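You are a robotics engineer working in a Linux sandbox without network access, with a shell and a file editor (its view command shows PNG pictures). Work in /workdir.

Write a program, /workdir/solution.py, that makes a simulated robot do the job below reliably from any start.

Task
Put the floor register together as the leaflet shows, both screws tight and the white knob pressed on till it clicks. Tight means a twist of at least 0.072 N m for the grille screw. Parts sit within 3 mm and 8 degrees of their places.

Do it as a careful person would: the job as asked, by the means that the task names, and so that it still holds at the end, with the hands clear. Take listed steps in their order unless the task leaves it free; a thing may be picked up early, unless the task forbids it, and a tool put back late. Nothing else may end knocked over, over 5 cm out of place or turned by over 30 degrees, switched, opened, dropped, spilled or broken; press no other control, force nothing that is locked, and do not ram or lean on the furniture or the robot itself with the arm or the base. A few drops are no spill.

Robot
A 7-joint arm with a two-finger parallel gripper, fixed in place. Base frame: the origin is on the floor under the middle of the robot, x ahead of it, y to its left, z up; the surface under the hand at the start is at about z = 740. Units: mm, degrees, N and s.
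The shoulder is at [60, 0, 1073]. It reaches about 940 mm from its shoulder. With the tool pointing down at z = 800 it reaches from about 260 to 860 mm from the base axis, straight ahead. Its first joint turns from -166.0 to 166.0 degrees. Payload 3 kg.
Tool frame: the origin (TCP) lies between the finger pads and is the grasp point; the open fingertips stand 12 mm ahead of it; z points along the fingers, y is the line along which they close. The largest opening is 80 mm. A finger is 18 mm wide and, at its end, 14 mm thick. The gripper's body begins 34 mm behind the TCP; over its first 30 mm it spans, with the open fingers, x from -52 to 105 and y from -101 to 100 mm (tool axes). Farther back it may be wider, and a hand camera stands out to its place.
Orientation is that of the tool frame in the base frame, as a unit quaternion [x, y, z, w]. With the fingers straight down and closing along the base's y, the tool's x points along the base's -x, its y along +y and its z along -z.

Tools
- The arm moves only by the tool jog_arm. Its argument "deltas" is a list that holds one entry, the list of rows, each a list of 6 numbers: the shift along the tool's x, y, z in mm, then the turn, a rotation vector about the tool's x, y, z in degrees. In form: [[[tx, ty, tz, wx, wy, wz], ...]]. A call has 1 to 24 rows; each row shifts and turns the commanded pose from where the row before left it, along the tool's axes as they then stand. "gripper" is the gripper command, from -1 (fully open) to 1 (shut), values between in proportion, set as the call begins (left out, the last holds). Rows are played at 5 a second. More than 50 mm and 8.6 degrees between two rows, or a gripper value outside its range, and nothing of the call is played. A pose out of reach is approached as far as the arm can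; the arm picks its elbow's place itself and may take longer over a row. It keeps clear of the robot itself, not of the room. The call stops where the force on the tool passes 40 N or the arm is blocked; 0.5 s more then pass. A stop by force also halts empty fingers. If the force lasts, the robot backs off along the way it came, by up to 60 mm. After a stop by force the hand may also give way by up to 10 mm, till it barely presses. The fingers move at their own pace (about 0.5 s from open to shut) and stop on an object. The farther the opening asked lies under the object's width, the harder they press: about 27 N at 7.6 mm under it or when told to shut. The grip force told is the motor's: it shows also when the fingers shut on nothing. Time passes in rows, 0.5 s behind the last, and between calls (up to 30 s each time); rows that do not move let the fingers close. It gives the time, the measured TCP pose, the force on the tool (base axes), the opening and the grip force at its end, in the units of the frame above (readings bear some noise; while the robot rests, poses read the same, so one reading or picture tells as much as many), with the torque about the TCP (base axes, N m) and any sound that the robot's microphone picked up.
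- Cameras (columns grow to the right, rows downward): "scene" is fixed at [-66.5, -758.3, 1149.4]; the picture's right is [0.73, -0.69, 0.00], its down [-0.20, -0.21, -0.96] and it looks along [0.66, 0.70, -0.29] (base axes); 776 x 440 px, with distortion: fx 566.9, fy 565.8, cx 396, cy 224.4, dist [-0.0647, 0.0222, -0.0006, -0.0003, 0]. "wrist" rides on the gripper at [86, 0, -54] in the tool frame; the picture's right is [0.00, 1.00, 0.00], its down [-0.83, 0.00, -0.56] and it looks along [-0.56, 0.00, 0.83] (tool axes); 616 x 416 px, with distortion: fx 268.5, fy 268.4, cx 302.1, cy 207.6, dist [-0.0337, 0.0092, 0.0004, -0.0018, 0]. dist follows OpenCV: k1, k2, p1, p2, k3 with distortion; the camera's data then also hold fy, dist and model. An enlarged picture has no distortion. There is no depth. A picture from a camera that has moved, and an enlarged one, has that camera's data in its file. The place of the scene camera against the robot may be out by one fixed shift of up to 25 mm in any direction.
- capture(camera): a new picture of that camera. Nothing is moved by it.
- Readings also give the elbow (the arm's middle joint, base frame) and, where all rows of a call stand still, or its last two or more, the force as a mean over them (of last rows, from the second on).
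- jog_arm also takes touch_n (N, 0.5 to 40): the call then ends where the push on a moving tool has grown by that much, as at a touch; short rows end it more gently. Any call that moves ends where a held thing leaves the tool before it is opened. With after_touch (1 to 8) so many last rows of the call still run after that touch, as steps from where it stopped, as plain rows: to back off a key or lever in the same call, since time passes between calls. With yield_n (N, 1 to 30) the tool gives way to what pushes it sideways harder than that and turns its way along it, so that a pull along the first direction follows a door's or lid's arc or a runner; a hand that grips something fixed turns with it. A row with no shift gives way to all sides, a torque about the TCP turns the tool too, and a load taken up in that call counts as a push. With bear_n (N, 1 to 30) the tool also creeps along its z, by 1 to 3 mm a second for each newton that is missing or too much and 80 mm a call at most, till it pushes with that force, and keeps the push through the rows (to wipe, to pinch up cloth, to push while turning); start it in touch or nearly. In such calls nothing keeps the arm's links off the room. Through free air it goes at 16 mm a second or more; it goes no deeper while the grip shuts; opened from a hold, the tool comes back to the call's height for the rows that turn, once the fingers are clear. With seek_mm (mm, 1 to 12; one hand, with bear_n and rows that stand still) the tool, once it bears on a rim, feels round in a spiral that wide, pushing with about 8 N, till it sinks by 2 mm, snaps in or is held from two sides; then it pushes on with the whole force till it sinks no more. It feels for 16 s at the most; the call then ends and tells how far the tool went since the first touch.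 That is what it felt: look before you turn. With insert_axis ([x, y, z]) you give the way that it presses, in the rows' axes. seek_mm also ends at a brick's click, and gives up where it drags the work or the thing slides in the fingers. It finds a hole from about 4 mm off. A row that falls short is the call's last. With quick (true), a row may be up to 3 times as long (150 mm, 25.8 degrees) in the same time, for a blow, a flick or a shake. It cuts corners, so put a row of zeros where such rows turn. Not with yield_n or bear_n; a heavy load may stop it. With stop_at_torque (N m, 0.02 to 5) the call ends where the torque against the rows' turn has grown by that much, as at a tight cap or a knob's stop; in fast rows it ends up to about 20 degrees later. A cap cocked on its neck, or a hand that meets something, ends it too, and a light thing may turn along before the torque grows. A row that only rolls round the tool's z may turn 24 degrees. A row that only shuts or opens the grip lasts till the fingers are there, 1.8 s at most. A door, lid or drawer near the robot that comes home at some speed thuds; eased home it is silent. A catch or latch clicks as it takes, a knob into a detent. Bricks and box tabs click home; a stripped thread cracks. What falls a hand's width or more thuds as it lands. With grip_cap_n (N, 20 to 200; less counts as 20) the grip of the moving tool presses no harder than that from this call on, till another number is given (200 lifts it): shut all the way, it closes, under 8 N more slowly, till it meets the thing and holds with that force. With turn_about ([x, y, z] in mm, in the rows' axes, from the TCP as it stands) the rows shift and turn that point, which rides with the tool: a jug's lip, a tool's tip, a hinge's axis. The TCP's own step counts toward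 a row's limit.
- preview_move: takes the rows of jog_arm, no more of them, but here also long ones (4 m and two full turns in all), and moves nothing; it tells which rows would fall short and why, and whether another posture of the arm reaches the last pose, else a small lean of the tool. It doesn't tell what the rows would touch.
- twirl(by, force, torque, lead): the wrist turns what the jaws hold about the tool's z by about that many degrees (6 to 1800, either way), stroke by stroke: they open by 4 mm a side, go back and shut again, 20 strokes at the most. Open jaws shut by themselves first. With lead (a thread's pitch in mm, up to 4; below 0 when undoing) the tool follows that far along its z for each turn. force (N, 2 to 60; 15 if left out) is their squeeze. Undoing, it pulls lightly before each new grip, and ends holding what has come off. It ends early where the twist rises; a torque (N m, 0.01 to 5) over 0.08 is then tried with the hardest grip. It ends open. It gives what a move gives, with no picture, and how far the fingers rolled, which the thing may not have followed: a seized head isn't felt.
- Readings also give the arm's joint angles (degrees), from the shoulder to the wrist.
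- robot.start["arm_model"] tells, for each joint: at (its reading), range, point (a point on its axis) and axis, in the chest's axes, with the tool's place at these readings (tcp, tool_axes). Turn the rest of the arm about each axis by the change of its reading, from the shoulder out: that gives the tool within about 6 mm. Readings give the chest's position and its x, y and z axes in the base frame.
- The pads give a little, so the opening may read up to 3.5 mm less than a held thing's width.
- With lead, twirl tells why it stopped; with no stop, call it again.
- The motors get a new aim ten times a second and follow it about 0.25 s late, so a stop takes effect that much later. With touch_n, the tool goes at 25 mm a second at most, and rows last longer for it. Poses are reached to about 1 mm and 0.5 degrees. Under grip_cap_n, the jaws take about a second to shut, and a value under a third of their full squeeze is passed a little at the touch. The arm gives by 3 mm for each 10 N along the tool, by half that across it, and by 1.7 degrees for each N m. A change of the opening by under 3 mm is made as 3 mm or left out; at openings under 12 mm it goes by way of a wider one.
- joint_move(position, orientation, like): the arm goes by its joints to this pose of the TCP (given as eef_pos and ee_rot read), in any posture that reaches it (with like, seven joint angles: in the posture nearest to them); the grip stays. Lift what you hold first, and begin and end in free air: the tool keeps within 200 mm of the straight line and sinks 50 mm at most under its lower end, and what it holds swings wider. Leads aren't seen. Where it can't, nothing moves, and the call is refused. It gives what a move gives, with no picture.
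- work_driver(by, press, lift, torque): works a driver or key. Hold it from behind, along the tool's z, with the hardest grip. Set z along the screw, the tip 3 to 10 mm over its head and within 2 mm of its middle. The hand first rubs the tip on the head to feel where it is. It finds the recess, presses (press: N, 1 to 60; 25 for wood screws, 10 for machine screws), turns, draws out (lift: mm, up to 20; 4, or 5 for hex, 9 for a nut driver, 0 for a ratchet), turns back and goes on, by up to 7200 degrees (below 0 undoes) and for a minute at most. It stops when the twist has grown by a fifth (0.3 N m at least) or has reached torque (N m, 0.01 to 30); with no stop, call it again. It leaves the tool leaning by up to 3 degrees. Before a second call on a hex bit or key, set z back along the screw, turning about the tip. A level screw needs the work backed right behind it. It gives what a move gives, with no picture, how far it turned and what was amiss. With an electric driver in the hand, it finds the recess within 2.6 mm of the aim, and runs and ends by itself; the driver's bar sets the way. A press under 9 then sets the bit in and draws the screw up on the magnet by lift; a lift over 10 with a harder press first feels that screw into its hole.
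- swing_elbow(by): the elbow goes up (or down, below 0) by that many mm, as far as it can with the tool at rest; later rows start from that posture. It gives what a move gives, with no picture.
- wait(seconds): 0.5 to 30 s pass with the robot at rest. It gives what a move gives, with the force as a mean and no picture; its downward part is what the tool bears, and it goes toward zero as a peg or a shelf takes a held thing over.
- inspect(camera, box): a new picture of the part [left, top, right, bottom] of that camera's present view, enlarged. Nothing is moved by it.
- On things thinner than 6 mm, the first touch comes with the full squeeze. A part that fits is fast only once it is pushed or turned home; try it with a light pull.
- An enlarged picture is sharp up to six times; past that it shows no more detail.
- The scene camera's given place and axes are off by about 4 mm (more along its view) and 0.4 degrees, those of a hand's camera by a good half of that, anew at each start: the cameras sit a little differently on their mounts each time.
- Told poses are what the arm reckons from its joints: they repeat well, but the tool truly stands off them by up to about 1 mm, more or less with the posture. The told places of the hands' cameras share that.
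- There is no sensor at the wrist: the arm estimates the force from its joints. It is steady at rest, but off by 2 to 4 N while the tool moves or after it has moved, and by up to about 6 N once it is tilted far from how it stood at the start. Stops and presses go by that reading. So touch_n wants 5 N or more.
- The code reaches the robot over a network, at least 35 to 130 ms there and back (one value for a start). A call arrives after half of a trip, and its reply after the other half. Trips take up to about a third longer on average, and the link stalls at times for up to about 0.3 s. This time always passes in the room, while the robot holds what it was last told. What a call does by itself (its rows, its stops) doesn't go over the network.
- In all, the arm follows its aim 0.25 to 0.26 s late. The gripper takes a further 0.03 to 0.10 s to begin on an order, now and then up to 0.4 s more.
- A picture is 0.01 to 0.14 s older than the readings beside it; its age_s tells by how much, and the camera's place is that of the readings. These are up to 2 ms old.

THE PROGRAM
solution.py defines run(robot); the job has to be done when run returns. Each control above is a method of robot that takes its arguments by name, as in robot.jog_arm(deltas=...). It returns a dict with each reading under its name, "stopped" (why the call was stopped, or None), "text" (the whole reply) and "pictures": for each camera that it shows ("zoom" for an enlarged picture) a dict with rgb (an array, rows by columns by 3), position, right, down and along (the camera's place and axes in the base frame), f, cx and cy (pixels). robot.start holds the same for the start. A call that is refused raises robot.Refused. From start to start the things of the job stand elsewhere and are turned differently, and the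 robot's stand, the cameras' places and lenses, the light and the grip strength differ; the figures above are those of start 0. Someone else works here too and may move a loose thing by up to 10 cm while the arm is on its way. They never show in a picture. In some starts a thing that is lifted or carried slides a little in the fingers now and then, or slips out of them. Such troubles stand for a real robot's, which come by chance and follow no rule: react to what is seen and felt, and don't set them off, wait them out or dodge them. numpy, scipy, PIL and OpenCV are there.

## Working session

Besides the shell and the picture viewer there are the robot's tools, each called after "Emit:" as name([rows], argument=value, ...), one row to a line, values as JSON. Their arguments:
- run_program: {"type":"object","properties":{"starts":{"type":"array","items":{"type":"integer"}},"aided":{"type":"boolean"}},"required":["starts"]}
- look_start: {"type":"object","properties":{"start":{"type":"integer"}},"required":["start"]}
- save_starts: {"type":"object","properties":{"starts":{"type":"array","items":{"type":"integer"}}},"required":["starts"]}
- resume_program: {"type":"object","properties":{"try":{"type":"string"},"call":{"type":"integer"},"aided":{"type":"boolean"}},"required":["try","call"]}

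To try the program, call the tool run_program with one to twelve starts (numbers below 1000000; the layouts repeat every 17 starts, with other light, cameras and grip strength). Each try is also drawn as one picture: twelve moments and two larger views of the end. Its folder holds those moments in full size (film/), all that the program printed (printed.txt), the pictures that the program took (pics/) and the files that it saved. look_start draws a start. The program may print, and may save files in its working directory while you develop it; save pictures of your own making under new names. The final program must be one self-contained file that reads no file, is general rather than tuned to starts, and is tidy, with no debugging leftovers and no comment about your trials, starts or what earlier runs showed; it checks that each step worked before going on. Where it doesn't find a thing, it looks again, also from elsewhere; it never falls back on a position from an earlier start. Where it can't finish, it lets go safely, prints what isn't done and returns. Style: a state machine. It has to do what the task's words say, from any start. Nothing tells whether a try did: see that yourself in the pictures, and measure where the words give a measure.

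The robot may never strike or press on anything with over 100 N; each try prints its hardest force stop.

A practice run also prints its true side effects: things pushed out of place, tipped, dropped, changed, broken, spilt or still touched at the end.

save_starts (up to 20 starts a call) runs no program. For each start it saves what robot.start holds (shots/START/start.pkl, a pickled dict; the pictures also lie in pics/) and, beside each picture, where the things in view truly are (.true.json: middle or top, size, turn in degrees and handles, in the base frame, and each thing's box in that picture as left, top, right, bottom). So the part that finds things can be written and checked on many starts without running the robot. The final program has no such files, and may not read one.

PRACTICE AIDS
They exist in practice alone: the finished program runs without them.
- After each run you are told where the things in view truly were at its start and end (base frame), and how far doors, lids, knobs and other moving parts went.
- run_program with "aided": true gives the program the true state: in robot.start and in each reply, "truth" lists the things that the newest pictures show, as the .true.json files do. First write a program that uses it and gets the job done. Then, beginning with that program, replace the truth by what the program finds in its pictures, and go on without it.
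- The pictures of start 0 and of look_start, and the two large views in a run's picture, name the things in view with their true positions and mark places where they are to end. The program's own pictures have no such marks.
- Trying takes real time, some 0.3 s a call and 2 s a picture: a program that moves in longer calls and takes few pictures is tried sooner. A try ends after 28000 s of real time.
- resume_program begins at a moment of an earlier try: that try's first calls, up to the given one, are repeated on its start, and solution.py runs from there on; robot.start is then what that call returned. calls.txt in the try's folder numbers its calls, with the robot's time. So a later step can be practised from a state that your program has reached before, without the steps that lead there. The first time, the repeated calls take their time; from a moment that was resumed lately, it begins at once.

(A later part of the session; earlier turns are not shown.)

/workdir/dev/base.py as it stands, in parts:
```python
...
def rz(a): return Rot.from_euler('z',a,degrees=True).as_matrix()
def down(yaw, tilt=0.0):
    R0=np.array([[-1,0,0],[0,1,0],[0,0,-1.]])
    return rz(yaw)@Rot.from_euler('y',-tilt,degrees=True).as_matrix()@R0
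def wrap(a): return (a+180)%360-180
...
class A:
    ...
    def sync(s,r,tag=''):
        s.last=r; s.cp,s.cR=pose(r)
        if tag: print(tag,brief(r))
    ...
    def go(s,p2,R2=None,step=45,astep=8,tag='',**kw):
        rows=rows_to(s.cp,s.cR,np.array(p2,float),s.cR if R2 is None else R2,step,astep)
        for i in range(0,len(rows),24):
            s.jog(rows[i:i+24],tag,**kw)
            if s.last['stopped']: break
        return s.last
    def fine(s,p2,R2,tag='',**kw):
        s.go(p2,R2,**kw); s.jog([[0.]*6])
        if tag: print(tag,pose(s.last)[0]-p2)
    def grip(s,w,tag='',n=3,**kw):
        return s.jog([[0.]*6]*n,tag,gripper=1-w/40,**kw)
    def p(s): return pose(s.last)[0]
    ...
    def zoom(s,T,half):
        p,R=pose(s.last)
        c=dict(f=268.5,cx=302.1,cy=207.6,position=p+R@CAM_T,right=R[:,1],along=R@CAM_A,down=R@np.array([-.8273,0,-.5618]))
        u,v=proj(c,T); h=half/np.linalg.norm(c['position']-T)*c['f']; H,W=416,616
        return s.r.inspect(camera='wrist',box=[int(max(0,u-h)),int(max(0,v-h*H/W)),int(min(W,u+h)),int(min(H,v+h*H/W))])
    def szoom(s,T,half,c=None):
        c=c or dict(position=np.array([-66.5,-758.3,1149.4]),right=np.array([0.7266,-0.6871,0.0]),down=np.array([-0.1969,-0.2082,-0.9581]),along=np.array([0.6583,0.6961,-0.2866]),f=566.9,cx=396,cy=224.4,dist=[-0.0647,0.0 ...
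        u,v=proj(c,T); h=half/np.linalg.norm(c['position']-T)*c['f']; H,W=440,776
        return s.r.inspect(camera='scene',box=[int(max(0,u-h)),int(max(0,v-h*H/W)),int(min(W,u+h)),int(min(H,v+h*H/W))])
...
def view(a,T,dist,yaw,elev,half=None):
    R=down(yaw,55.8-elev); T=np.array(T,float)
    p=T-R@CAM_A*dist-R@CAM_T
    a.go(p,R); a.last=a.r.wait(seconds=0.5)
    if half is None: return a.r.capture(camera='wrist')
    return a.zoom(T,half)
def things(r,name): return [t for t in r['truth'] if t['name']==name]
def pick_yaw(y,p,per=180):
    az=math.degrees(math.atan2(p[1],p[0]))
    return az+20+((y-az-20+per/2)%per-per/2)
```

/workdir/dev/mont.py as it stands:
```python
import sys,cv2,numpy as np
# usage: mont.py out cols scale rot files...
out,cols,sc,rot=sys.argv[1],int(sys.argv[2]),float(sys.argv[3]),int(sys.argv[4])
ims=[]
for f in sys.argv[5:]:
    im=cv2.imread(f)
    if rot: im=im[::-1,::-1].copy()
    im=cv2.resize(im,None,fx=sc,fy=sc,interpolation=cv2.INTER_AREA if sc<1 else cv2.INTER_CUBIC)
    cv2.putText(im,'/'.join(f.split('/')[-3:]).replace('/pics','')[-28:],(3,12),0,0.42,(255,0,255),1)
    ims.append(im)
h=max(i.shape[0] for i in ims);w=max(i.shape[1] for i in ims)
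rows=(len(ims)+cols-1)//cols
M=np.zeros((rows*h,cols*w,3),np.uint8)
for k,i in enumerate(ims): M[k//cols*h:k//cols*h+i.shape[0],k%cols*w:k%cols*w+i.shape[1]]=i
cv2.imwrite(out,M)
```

View /tmp/m1.png

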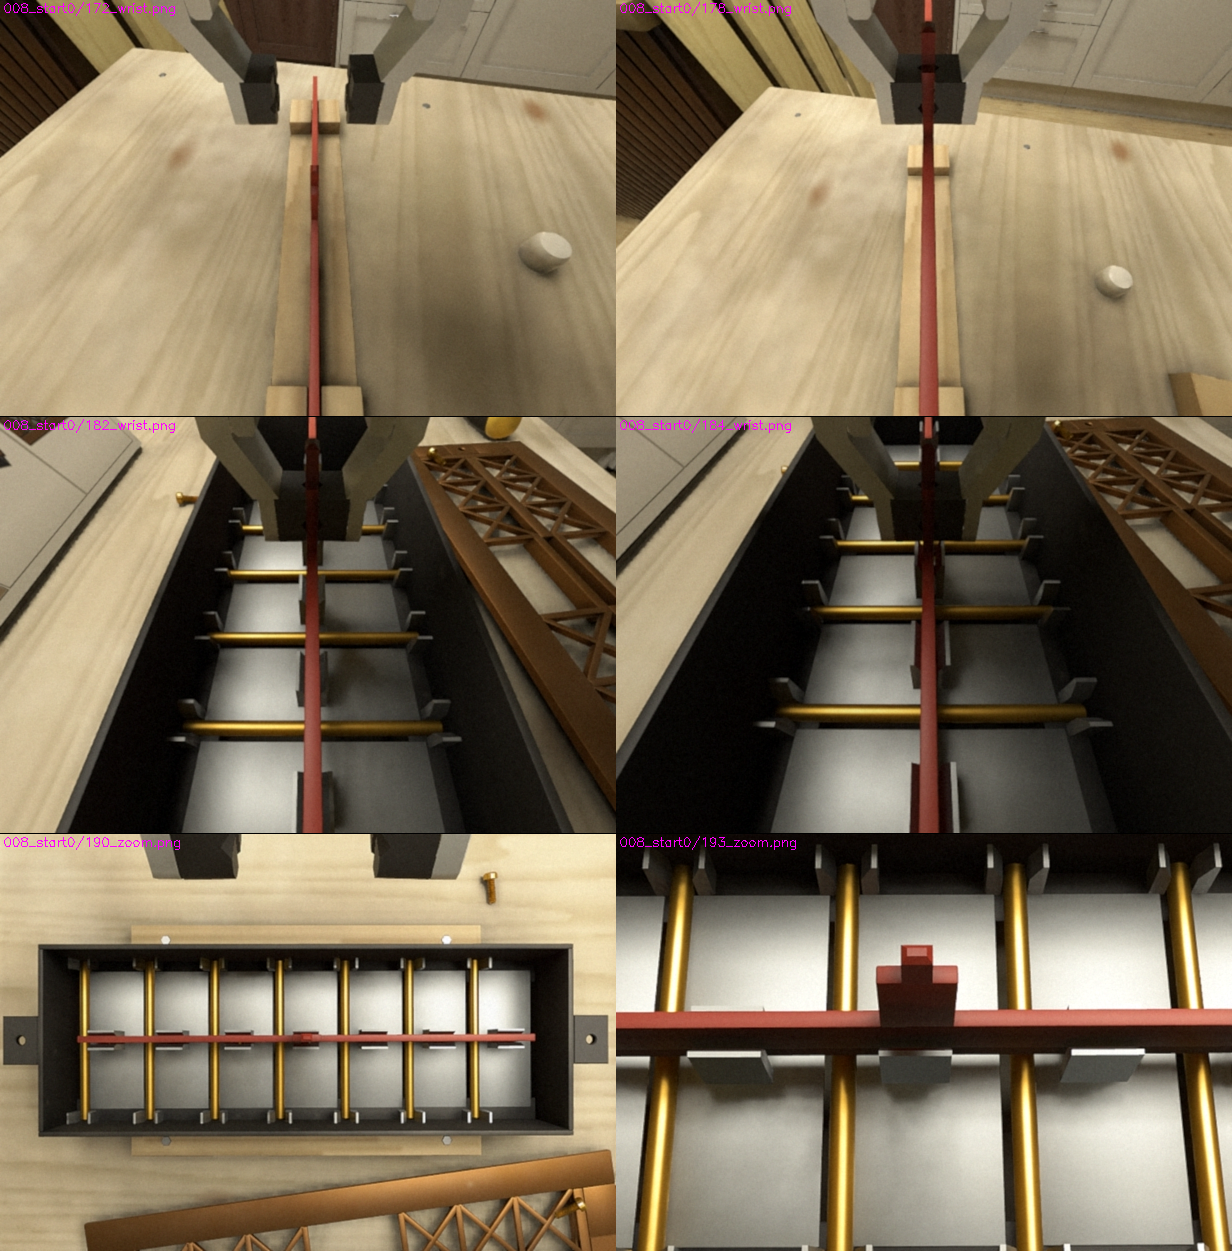

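View /tmp/m2.png

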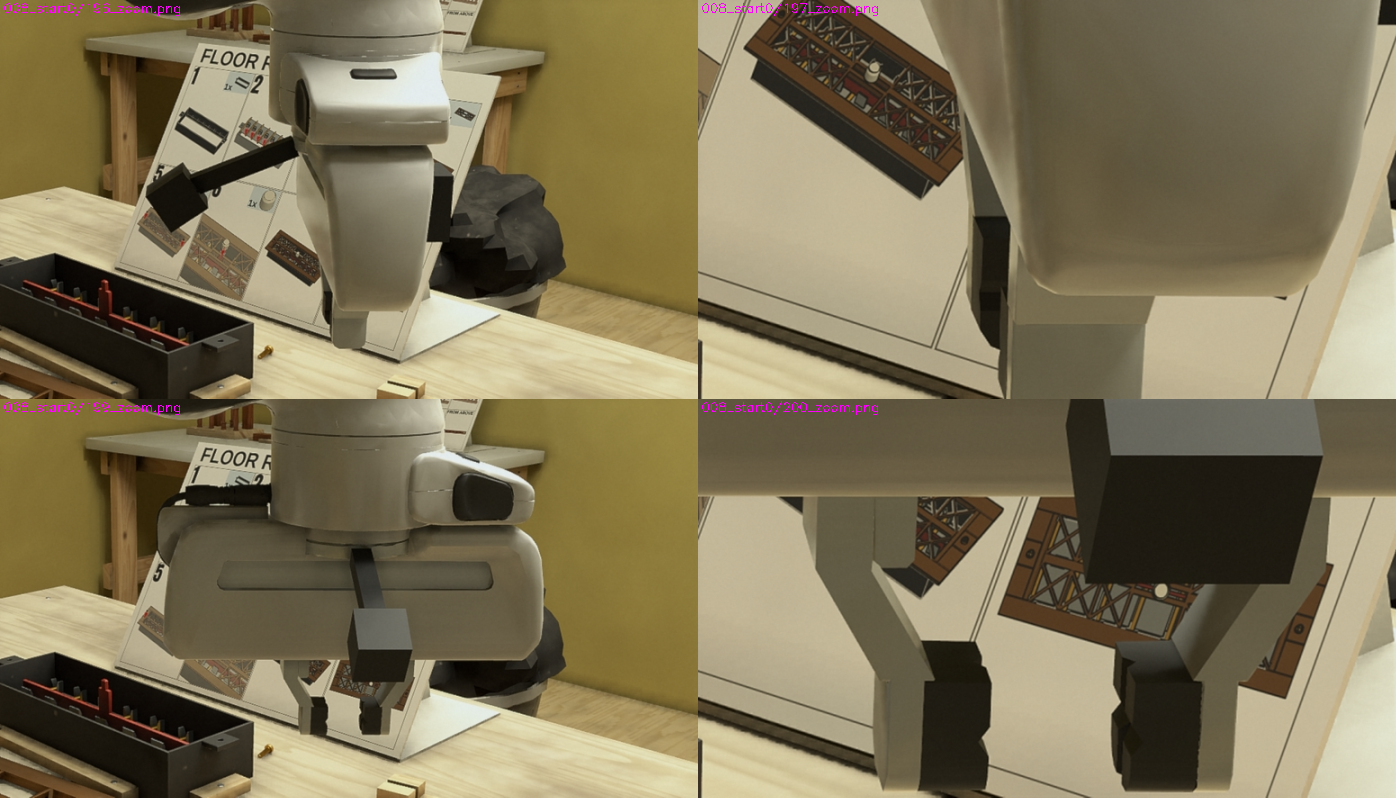

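```bash
cd /workdir; tail -2 runs/008_start0/calls.txt; cat dev/base.py > solution.py; cat >> solution.py <<'E'
def run(robot):
    a=A(robot)
    fo=np.array([595,50,740.]); fy=-90
    for (c,yaw,floor,dest) in (([485,-121,754],122,751,[450,330]),([697,-75,744],-172,740,[450,430])):
        d=rz(yaw)@[1,0,0]; h=np.array(c,float)-8*d; h[2]=floor+12
        y=pick_yaw(yaw,h); flip=wrap(y-yaw)
        a.go(h+[0,0,120],down(y),gripper=1-22/40)
        a.fine(h+[0,0,15],down(y),tag='hover')
        a.go(h+[0,0,-3],step=2,touch_n=5,tag='touch')
        a.go(a.cp+[0,0,1]); a.grip(0,'grip')
        a.go(a.cp+[0,0,40],step=20); a.zoom(a.p()+[0,0,-10],22)
        a.go(a.cp+[0,0,80])
        a.go(dest+[870],down(flip+180))
        a.go(dest+[760]); a.go(dest+[749],step=2,touch_n=5,tag='set')
        a.grip(22,'open'); a.go(dest+[790]); r=a.zoom(dest+[743],25); print(things(r,'grille screw'))
        a.go(dest+[870])
    # grille
    c=np.array([430,14,740+12+1.]); y=-82
    a.go(c+[0,0,120],down(y),gripper=1-44/40)
    a.fine(c+[0,0,30],down(y),tag='hover'); robot.capture(camera='wrist')
    a.go(c+[0,0,-4],step=3,touch_n=5,tag='touch'); a.go(a.cp+[0,0,1.5]); z0=a.p()[2]
    a.grip(0,'grip')
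    a.go(a.cp+[0,0,110],step=15,tag='lift'); robot.capture(camera='wrist'); a.szoom(a.p(),220)
    d=fo+[0,0,z0-740+52]
    a.go(d+[0,0,55],down(fy),step=20)
    a.fine(d+[0,0,30],down(fy),step=20,tag='above'); robot.capture(camera='wrist')
    a.go(d+[0,0,-6],step=3,touch_n=8,tag='insert'); robot.capture(camera='wrist')
    a.grip(44,'open')
    a.go(d+[0,0,100])
    r=view(a,fo+[0,0,60],330,0,90,190); print(things(r,'floor grille'))
    r=view(a,fo+[0,163,60],160,0,90,25)
    r=view(a,fo+[0,163,60],160,0,40,25)
    r=view(a,fo+[0,0,60],160,0,40,35)
    a.szoom(fo+[0,-163,56],70)
E
```

```text
167 215.6 s inspect
168 215.7 s inspect
```

Emit:
resume_program(try="008_start0", call=161, aided=true)

```text
start 0: the program ran to its end; ended at 288 s after 63 calls; force stops 0; side effects: none; picture: runs/009_start0/film.png
truly, at the start (base frame, mm): louver middle [441.0, 244.0, 750.0], turned -100.0 degrees; louver middle [470.0, 352.0, 750.0], turned -12.0 degrees; louver middle [382.0, 431.0, 750.0], turned 5.0 degrees; louver middle [496.0, 496.0, 750.0], turned -97.0 degrees; louver middle [652.0, 516.0, 750.0], turned -4.0 degrees; louver middle [687.0, 314.0, 750.0], turned 178.0 degrees; louver middle [592.0, 370.0, 750.0], turned 55.0 degrees; tie bar middle [724.0, -330.0, 772.0], turned -78.0 degrees; floor grille middle [430.0, 14.0, 745.0], turned -82.0 degrees; grille screw middle [697.0, -75.0, 744.0], turned -172.0 degrees; grille screw middle [485.0, -121.0, 754.0], turned 120.0 degrees; slide knob middle [588.0, -339.0, 749.0], turned 116.0 degrees; register frame middle [595.0, 50.0, 768.0], turned -90.0 degrees; screw block middle [540.0, -240.0, 749.0], turned -90.0 degrees; cross screwdriver middle [403.0, -293.0, 755.0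], turned -83.0 degrees; leaflet middle [867.0, 34.0, 873.0], turned -89.0 degrees
truly, at the end (base frame, mm): louver middle [595.0, 176.0, 762.0], turned -90.0 degrees; louver middle [595.0, 134.0, 762.0], turned -90.0 degrees; louver middle [595.0, 92.0, 762.0], turned -90.0 degrees; louver middle [596.0, 50.0, 762.0], turned -90.0 degrees; louver middle [596.0, 8.0, 762.0], turned -90.0 degrees; louver middle [596.0, -34.0, 762.0], turned -90.0 degrees; louver middle [596.0, -76.0, 762.0], turned -90.0 degrees; tie bar middle [596.0, 50.0, 786.0], turned -90.0 degrees; floor grille middle [596.0, 50.0, 795.0], turned -90.0 degrees; grille screw middle [442.0, 430.0, 743.0], turned -123.0 degrees; grille screw middle [435.0, 334.0, 743.0], turned 88.0 degrees; slide knob middle [588.0, -339.0, 749.0], turned 116.0 degrees; register frame middle [595.0, 50.0, 768.0], turned -90.0 degrees; leaflet middle [867.0, 34.0, 873.0], turned -89.0 degrees; screw block middle [540.0, -240.0, 749.0], turned -90.0 degrees; cross screwdriver middle [403.0, -293.0, 755.0], turned -83.0 degrees
0.0, 1.1] | torque: [-0.45, 0.1, -0.18] | grip_width: 22.1 | finger_force: 0.0 | stopped in row 9: the force on the tool changed by as much as was asked; the commanded pose now lies on the row's line, as far along as the tool got
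grip time_s: 240.1 | eef_pos: [704.8, -73.6, 753.3] | ft_force: [0.5, 0.4, 0.2] | mean force: [0.59, 0.33, 0.22] | torque: [-0.4, 0.02, -0.19] | grip_width: 8.1 | finger_force: 26.4
set time_s: 248.1 | eef_pos: [449.9, 430.8, 753.1] | ft_force: [0.9, 0.6, 0.1] | torque: [-0.21, -0.01, 0.03] | grip_width: 8.1 | finger_force: 27.0 | stopped in row 5: the force on the tool changed by as much as was asked; the commanded pose now lies on the row's line, as far along as the tool got
open time_s: 249.5 | eef_pos: [449.9, 430.8, 753.1] | ft_force: [0.9, 0.7, 0.1] | mean force: [0.85, 0.63, 0.08] | torque: [-0.21, -0.01, 0.03] | grip_width: 22.1 | finger_force: 0.1
[{'name': 'grille screw', 'centre': [442.0, 430.0, 743.0], 'size': [9.0, 9.0, 20.0], 'yaw': -123.0, 'tilt': 81, 'foot_top_z': [736.0, 750.0]}, {'name': 'grille screw', 'centre': [435.0, 334.0, 743.0], 'size': [9.0, 9.0, 20.0], 'yaw': 88.0, 'tilt': 81, 'foot_top_z': [736.0, 750.0]}]
hover [ 1.3 -0.2  0.9]
touch time_s: 259.4 | eef_pos: [431.3, 13.6, 752.4] | ft_force: [0.4, 1.1, 1.1] | torque: [-0.34, 0.01, -0.01] | grip_width: 43.9 | finger_force: 0.1 | stopped in row 12: the force on the tool changed by as much as was asked; the commanded pose now lies on the row's line, as far along as the tool got
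grip time_s: 261.6 | eef_pos: [431.0, 13.9, 753.7] | ft_force: [-0.3, 2.4, 0.9] | mean force: [-0.24, 1.4, 1.16] | torque: [-0.2, -0.06, -0.03] | grip_width: 21.8 | finger_force: 27.4
lift time_s: 263.7 | eef_pos: [431.0, 13.2, 863.6] | ft_force: [-0.3, 1.3, -5.3] | torque: [-0.28, -0.17, -0.24] | grip_width: 21.8 | finger_force: 26.7
above [-0.4  0.3 -0.6]
insert time_s: 271.6 | eef_pos: [595.4, 50.5, 803.7] | ft_force: [-0.6, -0.6, -1.1] | torque: [-0.24, 0.45, -0.17] | grip_width: 21.8 | finger_force: 26.4 | stopped in row 13: the force on the tool changed by as much as was asked; the commanded pose now lies on the row's line, as far along as the tool got
open time_s: 273.2 | eef_pos: [595.4, 50.5, 803.7] | ft_force: [0.7, -0.2, -1.3] | mean force: [0.56, -0.15, -1.73] | torque: [-0.06, 0.25, -0.12] | grip_width: 43.9 | finger_force: 0.1
[{'name': 'floor grille', 'centre': [596.0, 50.0, 795.0], 'size': [350.0, 138.0, 11.0], 'yaw': -90.0, 'tilt': 0, 'foot_top_z': [790.0, 801.0]}]
```

```bash
cd /workdir; head -8 runs/009_start0/printed.txt | cut -c1-170; W=($(ls runs/009_start0/pics/*wrist.png|tail -4)); Z=($(ls runs/009_start0/pics/*zoom.png)); python3 dev/mont.py /tmp/m1.png 3 0.8 1 ${Z[@]:0:4} ${W[@]:0:4} ${Z[@]:5:4};  python3 dev/mont.py /tmp/m2.png 2 0.9 0 ${Z[4]} ${Z[9]}
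```

```text
hover [ 0.26 -0.32  0.  ]
touch time_s: 215.8 | eef_pos: [489.4, -128.7, 763.4] | ft_force: [0.0, 1.0, 1.7] | torque: [-0.3, 0.07, -0.11] | grip_width: 22.1 | finger_force: 0.0 | stopped in row 9:
grip time_s: 218.1 | eef_pos: [489.4, -128.5, 764.3] | ft_force: [0.0, 0.7, 1.7] | mean force: [-0.03, 0.74, 1.71] | torque: [-0.27, 0.0, -0.13] | grip_width: 8.1 | finge
set time_s: 225.8 | eef_pos: [447.5, 329.5, 753.9] | ft_force: [-0.2, 0.3, 0.1] | torque: [-0.32, -0.14, -0.02] | grip_width: 8.1 | finger_force: 26.9 | stopped in row 5:
open time_s: 227.1 | eef_pos: [447.6, 329.6, 753.9] | ft_force: [-0.2, 0.6, -0.5] | mean force: [-0.11, 0.64, -0.48] | torque: [-0.31, -0.16, -0.02] | grip_width: 22.1 | 
[{'name': 'grille screw', 'centre': [697.0, -75.0, 744.0], 'size': [9.0, 9.0, 20.0], 'yaw': -172.0, 'tilt': 81, 'foot_top_z': [737.0, 750.0]}, {'name': 'grille screw', 'c
hover [-0.32  0.39  0.3 ]
touch time_s: 237.9 | eef_pos: [705.5, -74.4, 752.5] | ft_force: [0.7, 0.0, 1.1] | torque: [-0.45, 0.1, -0.18] | grip_width: 22.1 | finger_force: 0.0 | stopped in row 9: 
```

View /tmp/m1.png

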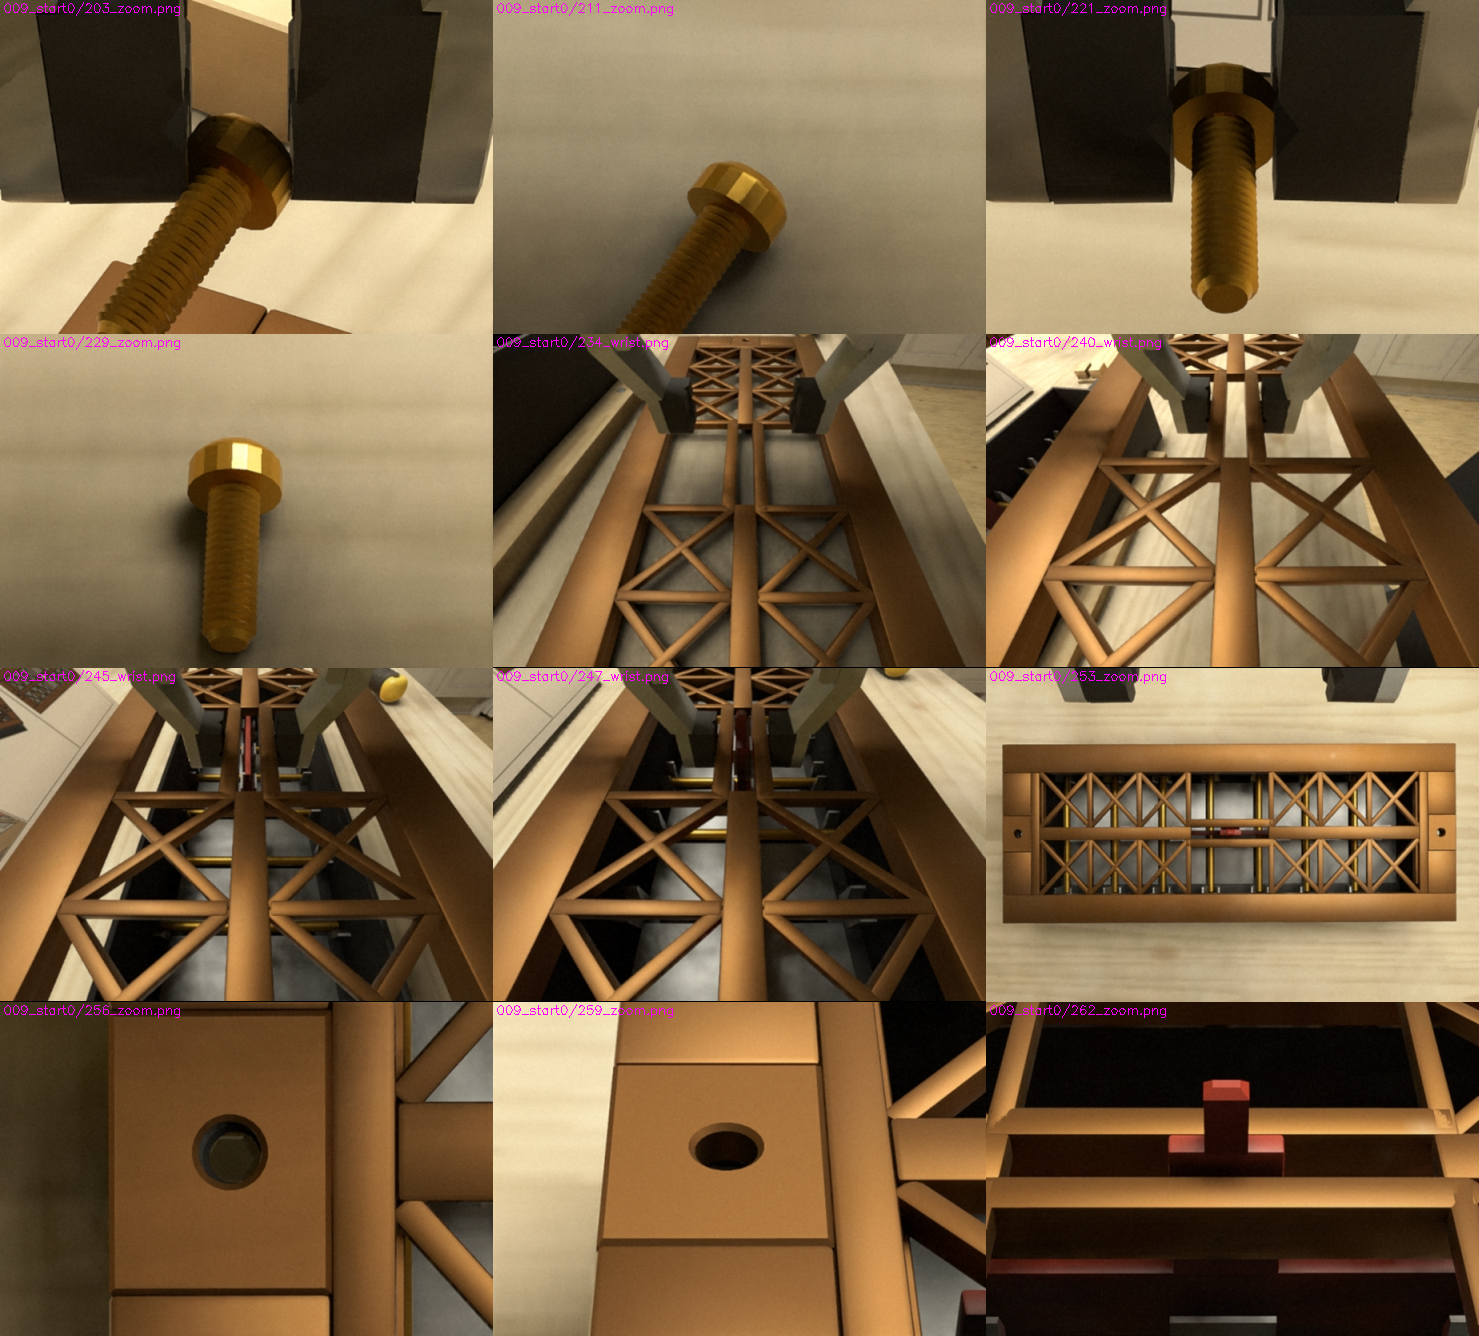

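```bash
cd /workdir; tail -1 runs/009_start0/calls.txt; cat dev/base.py > solution.py; cat >> solution.py <<'E'
def run(robot):
    a=A(robot)
    head=np.array([449.9,430.7,744.3]); al=42
    a.go([520,250,930],down(0),gripper=1-22/40)
    R=down(0,-al); ht=np.array([-6.0,0,8.6])
    p=head-R@ht
    a.go(p+[0,0,60],R); a.fine(p+[0,0,10],R,tag='hover'); a.zoom(head,25)
    a.go(p+[0,0,-5],step=2,touch_n=5,tag='touch'); print(a.R().T@(head-a.p()))
    a.go(a.cp+[0,0,.8]); a.grip(0,'grip')
    ht=a.R().T@(head-a.p()); ht[1]=0; ax=a.R().T@np.array([-math.cos(math.radians(8.5)),0,-math.sin(math.radians(8.5))]); print(ht,ax)
    a.go(a.cp+[0,0,40],step=20); a.zoom(a.p()+a.R()@(ht+8*ax),22)
    be=math.degrees(math.atan2(ax[0],ax[2])); R=down(0,be); print(be,R@ax)
    a.go(a.cp+[0,0,120],down(0))
    hole=np.array([595.5,213,801.]); tip=ht+18*ax
    p=hole-R@tip
    a.go(p+[0,0,70],R); robot.capture(camera='wrist')
    a.fine(p+[0,0,4],R,step=15,tag='hover'); a.zoom(hole+[0,0,10],25); a.szoom(hole+[0,0,10],35)
    a.go(p+[0,0,-9],step=1,touch_n=5,tag='insert'); print('depth',p[2]-a.p()[2]);a.zoom(hole+[0,0,10],25)
    a.grip(22,'open'); r=a.zoom(hole+[0,0,10],25); print(things(r,'grille screw'))
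    a.go(a.cp+[0,0,60]); r=view(a,hole,140,0,50,25); print(things(r,'grille screw'))
E
```

```text
224 288.1 s inspect
```

Emit:
resume_program(try="009_start0", call=224, aided=true)

```text
start 0: the program ran to its end; ended at 314 s after 25 calls; force stops 0; side effects: none; picture: runs/010_start0/film.png
truly, at the start (base frame, mm): louver middle [441.0, 244.0, 750.0], turned -100.0 degrees; louver middle [470.0, 352.0, 750.0], turned -12.0 degrees; louver middle [382.0, 431.0, 750.0], turned 5.0 degrees; louver middle [496.0, 496.0, 750.0], turned -97.0 degrees; louver middle [652.0, 516.0, 750.0], turned -4.0 degrees; louver middle [687.0, 314.0, 750.0], turned 178.0 degrees; louver middle [592.0, 370.0, 750.0], turned 55.0 degrees; tie bar middle [724.0, -330.0, 772.0], turned -78.0 degrees; floor grille middle [430.0, 14.0, 745.0], turned -82.0 degrees; grille screw middle [697.0, -75.0, 744.0], turned -172.0 degrees; grille screw middle [485.0, -121.0, 754.0], turned 120.0 degrees; slide knob middle [588.0, -339.0, 749.0], turned 116.0 degrees; register frame middle [595.0, 50.0, 768.0], turned -90.0 degrees; screw block middle [540.0, -240.0, 749.0], turned -90.0 degrees; cross screwdriver middle [403.0, -293.0, 755.0], turned -83.0 degrees; leaflet middle [867.0, 34.0, 873.0], turned -89.0 degrees
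truly, at the end (base frame, mm): louver middle [595.0, 176.0, 762.0], turned -90.0 degrees; louver middle [595.0, 134.0, 762.0], turned -90.0 degrees; louver middle [595.0, 92.0, 762.0], turned -90.0 degrees; louver middle [596.0, 50.0, 762.0], turned -90.0 degrees; louver middle [596.0, 8.0, 762.0], turned -90.0 degrees; tie bar middle [596.0, 50.0, 786.0], turned -90.0 degrees; floor grille middle [596.0, 50.0, 795.0], turned -90.0 degrees; grille screw middle [595.0, 213.0, 800.0], turned -164.0 degrees; grille screw middle [435.0, 334.0, 743.0], turned 88.0 degrees; slide knob middle [588.0, -339.0, 749.0], turned 116.0 degrees; register frame middle [595.0, 50.0, 768.0], turned -90.0 degrees; leaflet middle [867.0, 34.0, 873.0], turned -89.0 degrees
hover [0.8  0.2  0.59]
touch time_s: 295.9 | eef_pos: [452.1, 431.2, 755.1] | ft_force: [1.2, -0.4, -0.1] | torque: [-0.07, 0.32, -0.15] | grip_width: 21.8 | finger_force: 0.0 | stopped in row 8: the force on the tool changed by as much as was asked; the commanded pose now lies on the row's line, as far along as the tool got
[-5.52 -0.48  9.54]
grip time_s: 298.1 | eef_pos: [452.0, 431.1, 756.0] | ft_force: [1.0, 0.6, -1.2] | mean force: [1.14, 0.65, -1.2] | torque: [-0.12, 0.35, -0.22] | grip_width: 7.8 | finger_force: 27.6
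[-6.26  0.   10.1 ] [ 0.64 -0.    0.77]
39.556607879359724 [ 0. -0. -1.]
hover [ 0.46 -0.8  -1.71]
insert time_s: 308.6 | eef_pos: [584.9, 212.9, 817.5] | ft_force: [0.4, 3.8, 0.1] | torque: [-0.41, -0.15, -0.21] | grip_width: 7.8 | finger_force: 27.5 | stopped in row 11: the force on the tool changed by as much as was asked; the commanded pose now lies on the row's line, as far along as the tool got
depth 5.3062007766898205
open time_s: 310.0 | eef_pos: [584.9, 213.0, 817.6] | ft_force: [0.2, 3.7, 0.2] | mean force: [0.31, 3.65, 0.24] | torque: [-0.41, -0.16, -0.21] | grip_width: 21.8 | finger_force: 0.0
[{'name': 'grille screw', 'centre': [595.0, 213.0, 800.0], 'size': [9.0, 9.0, 20.0], 'yaw': -164.0, 'tilt': 0, 'foot_top_z': [790.0, 810.0]}, {'name': 'grille screw', 'centre': [435.0, 334.0, 743.0], 'size': [9.0, 9.0, 20.0], 'yaw': 88.0, 'tilt': 81, 'foot_top_z': [736.0, 750.0]}]
[{'name': 'grille screw', 'centre': [595.0, 213.0, 800.0], 'size': [9.0, 9.0, 20.0], 'yaw': -164.0, 'tilt': 0, 'foot_top_z': [790.0, 810.0]}, {'name': 'grille screw', 'centre': [435.0, 334.0, 743.0], 'size': [9.0, 9.0, 20.0], 'yaw': 88.0, 'tilt': 81, 'foot_top_z': [736.0, 750.0]}]
```

```bash
cd /workdir; W=($(ls runs/010_start0/pics/*wrist.png|tail -4)); Z=($(ls runs/010_start0/pics/*zoom.png)); python3 dev/mont.py /tmp/m1.png 3 0.75 1 ${Z[@]:0:2} ${W[0]} ${Z[2]} ${Z[@]:4:3} ${Z[3]}
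```

```text
(no output)
```

View /tmp/m1.png

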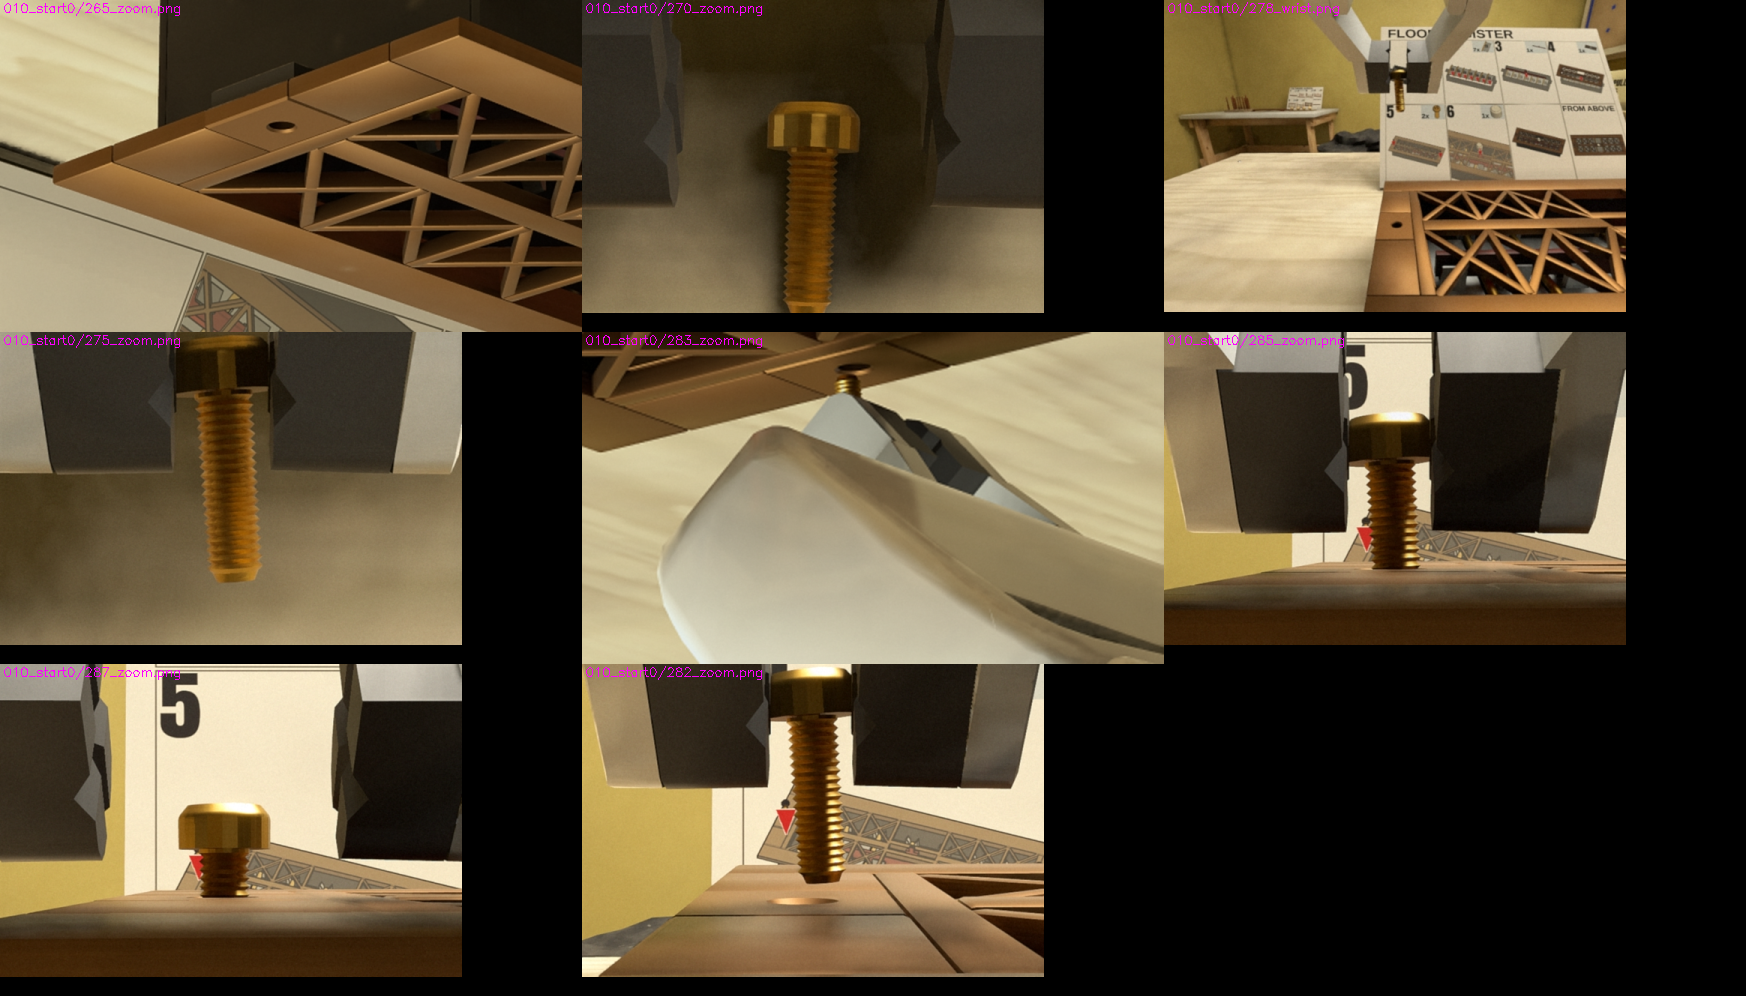

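```bash
cd /workdir; tail -1 runs/010_start0/calls.txt; cat dev/base.py > solution.py; cat >> solution.py <<'E'
def run(robot):
    a=A(robot)
    hole=np.array([595.3,213,801.])
    a.go(hole+[0,0,60],down(0),gripper=1-18/40)
    a.fine(hole+[0,0,12+5.7],down(0),step=10,tag='at'); a.zoom(hole+[0,0,6],25)
    for i,(by,tq) in enumerate(((720,.05),(720,.05),(1080,.05),(360,.1),(360,.1))):
        r=robot.twirl(by=by,force=15,torque=tq,lead=0.8); a.sync(r,'twirl'); print(r['joint angles'][6],r['ee_rot'])
        r=a.zoom(hole+[0,0,4],25); print([t for t in things(r,'grille screw') if t['tilt']<30])
    a.go(a.cp+[0,0,80])
    c=np.array([588,-339,740+12+6.])
    a.go(c+[0,0,130],down(0),gripper=1-40/40); a.fine(c,down(0),step=20,tag='knob'); a.grip(0,'grip')
    a.go(c+[0,0,130]); a.zoom(a.p(),30)
    d=np.array([595.7,50,812+18.])
    a.go(d+[0,0,40]); a.fine(d+[0,0,4],down(0),tag='over'); a.zoom(d+[0,0,-10],30)
    a.go(d+[0,0,-14],step=1,touch_n=8,tag='touch'); a.zoom(d+[0,0,-10],30)
    a.go(d+[0,0,-22],step=1,touch_n=30,tag='press'); r=a.zoom(d+[0,0,-10],30); print(things(r,'slide knob'))
    a.grip(40,'open'); a.go(d+[0,0,60]); r=view(a,d+[0,0,-20],150,0,25,40); print(things(r,'slide knob'))
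E
```

```text
249 313.9 s inspect
```

Emit:
resume_program(try="010_start0", call=249, aided=true)

```text
start 0: the program ran to its end; ended at 600 s after 34 calls; force stops 0; side effects: none; picture: runs/011_start0/film.png
truly, at the start (base frame, mm): louver middle [441.0, 244.0, 750.0], turned -100.0 degrees; louver middle [470.0, 352.0, 750.0], turned -12.0 degrees; louver middle [382.0, 431.0, 750.0], turned 5.0 degrees; louver middle [496.0, 496.0, 750.0], turned -97.0 degrees; louver middle [652.0, 516.0, 750.0], turned -4.0 degrees; louver middle [687.0, 314.0, 750.0], turned 178.0 degrees; louver middle [592.0, 370.0, 750.0], turned 55.0 degrees; tie bar middle [724.0, -330.0, 772.0], turned -78.0 degrees; floor grille middle [430.0, 14.0, 745.0], turned -82.0 degrees; grille screw middle [697.0, -75.0, 744.0], turned -172.0 degrees; grille screw middle [485.0, -121.0, 754.0], turned 120.0 degrees; slide knob middle [588.0, -339.0, 749.0], turned 116.0 degrees; register frame middle [595.0, 50.0, 768.0], turned -90.0 degrees; screw block middle [540.0, -240.0, 749.0], turned -90.0 degrees; cross screwdriver middle [403.0, -293.0, 755.0], turned -83.0 degrees; leaflet middle [867.0, 34.0, 873.0], turned -89.0 degrees
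truly, at the end (base frame, mm): louver middle [596.0, 176.0, 762.0], turned -90.0 degrees; louver middle [596.0, 134.0, 762.0], turned -90.0 degrees; louver middle [596.0, 92.0, 762.0], turned -90.0 degrees; louver middle [596.0, 50.0, 762.0], turned -90.0 degrees; louver middle [596.0, 8.0, 762.0], turned -90.0 degrees; louver middle [596.0, -34.0, 762.0], turned -90.0 degrees; louver middle [596.0, -76.0, 762.0], turned -90.0 degrees; tie bar middle [596.0, 50.0, 786.0], turned -90.0 degrees; floor grille middle [596.0, 51.0, 795.0], turned -90.0 degrees; grille screw middle [596.0, 213.0, 795.0], turned -128.0 degrees; grille screw middle [435.0, 334.0, 743.0], turned 88.0 degrees; slide knob middle [596.0, 50.0, 812.0], turned 116.0 degrees; register frame middle [595.0, 50.0, 768.0], turned -90.0 degrees; leaflet middle [867.0, 34.0, 873.0], turned -89.0 degrees; screw block middle [540.0, -240.0, 749.0], turned -90.0 degrees; cross screwdriver middle [403.0, -293.0, 755.0], turned -83.0 degrees
'name': 'grille screw', 'centre': [595.0, 213.0, 797.0], 'size': [9.0, 9.0, 20.0], 'yaw': -155.0, 'tilt': 0, 'foot_top_z': [787.0, 807.0]}]
twirl time_s: 501.3 | eef_pos: [595.3, 212.6, 815.6] | ft_force: [0.5, 1.3, -0.1] | mean force: [0.48, 1.26, -0.19] | torque: [-0.28, 0.07, -0.19] | grip_width: 14.8 | finger_force: 0.1 | fingers rolled: 734.0 | strokes: 7
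1.2 [-0.207, 0.978, -0.003, -0.008]
[{'name': 'grille screw', 'centre': [595.0, 213.0, 795.0], 'size': [9.0, 9.0, 20.0], 'yaw': -126.0, 'tilt': 0, 'foot_top_z': [785.0, 805.0]}]
twirl time_s: 531.6 | eef_pos: [595.3, 212.3, 815.6] | ft_force: [1.1, 1.4, 0.4] | mean force: [1.03, 1.3, 0.33] | torque: [-0.29, 0.18, -0.01] | grip_width: 14.8 | finger_force: 0.0 | fingers rolled: 360.0 | strokes: 4
-2.4 [-0.203, 0.979, -0.002, -0.011]
[{'name': 'grille screw', 'centre': [595.0, 213.0, 795.0], 'size': [9.0, 9.0, 20.0], 'yaw': -128.0, 'tilt': 0, 'foot_top_z': [785.0, 805.0]}]
twirl time_s: 572.9 | eef_pos: [596.6, 213.1, 815.7] | ft_force: [1.1, 0.9, 0.4] | mean force: [1.24, 1.02, 0.27] | torque: [-0.38, 0.14, -0.15] | grip_width: 14.6 | finger_force: 0.2 | fingers rolled: 360.0 | strokes: 5
5.1 [-0.124, 0.992, -0.002, -0.012]
[{'name': 'grille screw', 'centre': [596.0, 213.0, 795.0], 'size': [9.0, 9.0, 20.0], 'yaw': -128.0, 'tilt': 0, 'foot_top_z': [785.0, 805.0]}]
knob [-1.2  0.   0.6]
grip time_s: 581.3 | eef_pos: [586.8, -339.0, 758.6] | ft_force: [1.8, 2.4, -0.9] | mean force: [1.79, 2.34, -0.91] | torque: [-0.4, 0.08, -0.06] | grip_width: 19.0 | finger_force: 26.7
over [-0.2 -0.3 -0.1]
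touch time_s: 590.7 | eef_pos: [596.1, 49.7, 822.6] | ft_force: [1.7, 0.9, -0.2] | torque: [-0.26, 0.13, -0.1] | grip_width: 19.0 | finger_force: 27.4 | stopped in row 17: the force on the tool changed by as much as was asked; the commanded pose now lies on the row's line, as far along as the tool got
press time_s: 594.4 | eef_pos: [598.7, 49.7, 819.8] | ft_force: [-1.6, 0.2, 24.9] | torque: [-0.34, 0.13, -0.1] | grip_width: 19.0 | finger_force: 26.8 | heard: snap
[{'name': 'slide knob', 'centre': [599.0, 50.0, 812.0], 'size': [20.0, 20.0, 18.0], 'yaw': 116.0, 'tilt': 3, 'foot_top_z': [802.0, 822.0]}]
open time_s: 596.4 | eef_pos: [598.7, 49.7, 819.8] | ft_force: [1.2, 1.0, 1.2] | mean force: [1.17, 1.07, 1.41] | torque: [-0.21, 0.07, -0.05] | grip_width: 39.8 | finger_force: 0.0
[{'name': 'slide knob', 'centre': [596.0, 50.0, 812.0], 'size': [20.0, 20.0, 18.0], 'yaw': 116.0, 'tilt': 0, 'foot_top_z': [803.0, 821.0]}]
```

```bash
cd /workdir; head -8 runs/011_start0/printed.txt | cut -c1-330;  Z=($(ls runs/011_start0/pics/*zoom.png)); echo ${#Z[@]}; python3 dev/mont.py /tmp/m1.png 4 0.6 1 ${Z[@]}
```

```text
at [-0.2 -0.2 -0.5]
twirl time_s: 387.5 | eef_pos: [595.2, 212.8, 817.6] | ft_force: [1.0, 0.5, 0.9] | mean force: [0.92, 0.53, 0.96] | torque: [-0.32, 0.04, -0.1] | grip_width: 15.6 | finger_force: 0.1 | fingers rolled: 720.0 | strokes: 11
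23.8 [0.007, 1.0, -0.002, -0.003]
[{'name': 'grille screw', 'centre': [595.0, 213.0, 798.0], 'size': [9.0, 9.0, 20.0], 'yaw': -154.0, 'tilt': 0, 'foot_top_z': [788.0, 808.0]}]
twirl time_s: 439.4 | eef_pos: [595.3, 212.7, 816.7] | ft_force: [0.5, 1.4, 0.0] | mean force: [0.39, 1.47, 0.05] | torque: [-0.28, 0.03, -0.21] | grip_width: 14.8 | finger_force: 0.1 | fingers rolled: 720.0 | strokes: 6
23.3 [0.011, 1.0, 0.0, -0.004]
[{'name': 'grille screw', 'centre': [595.0, 213.0, 797.0], 'size': [9.0, 9.0, 20.0], 'yaw': -155.0, 'tilt': 0, 'foot_top_z': [787.0, 807.0]}]
twirl time_s: 501.3 | eef_pos: [595.3, 212.6, 815.6] | ft_force: [0.5, 1.3, -0.1] | mean force: [0.48, 1.26, -0.19] | torque: [-0.28, 0.07, -0.19] | grip_width: 14.8 | finger_force: 0.1 | fingers rolled: 734.0 | strokes: 7
12
```

View /tmp/m1.png

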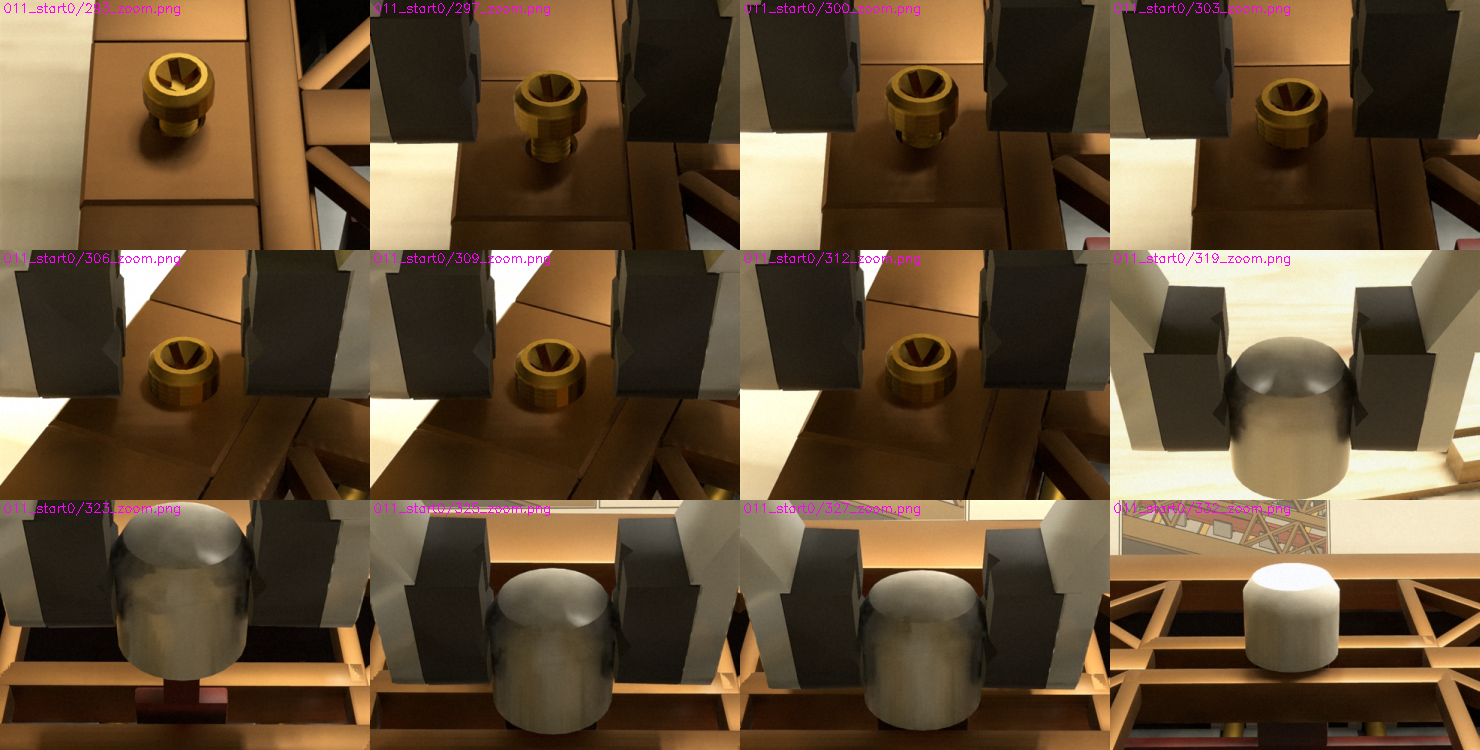

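```bash
cd /workdir; grep -n twirl runs/011_start0/calls.txt; cat dev/base.py > solution.py; cat >> solution.py <<'E'
def run(robot):
    a=A(robot)
    print(robot.start['text'])
    hole=np.array([595.4,212.8,801.])
    def st(r):
        r=a.zoom(hole+[0,0,4],25); print('   ',[(t['centre'],t['yaw']) for t in things(r,'grille screw') if t['tilt']<30])
    a.go(hole+[0,0,16],down(0)); a.go(hole+[0,0,8],step=1,touch_n=5,tag='touch'); a.go(a.cp+[0,0,.6])
    for i,(by,f,tq) in enumerate(((1080,15,.03),(180,15,.05),(180,15,.072),(180,15,.1),(180,15,.15))):
        r=robot.twirl(by=by,force=f,torque=tq,lead=0.8); a.sync(r); print(tq,r['stopped'],r['eef_pos'],r['torque'],r['text'].split('\n')[-3:] if i else r['text']); st(r)
E
```

```text
254:254 387.5 s twirl
256:256 439.4 s twirl
258:258 501.3 s twirl
260:260 531.6 s twirl
262:262 572.9 s twirl
```

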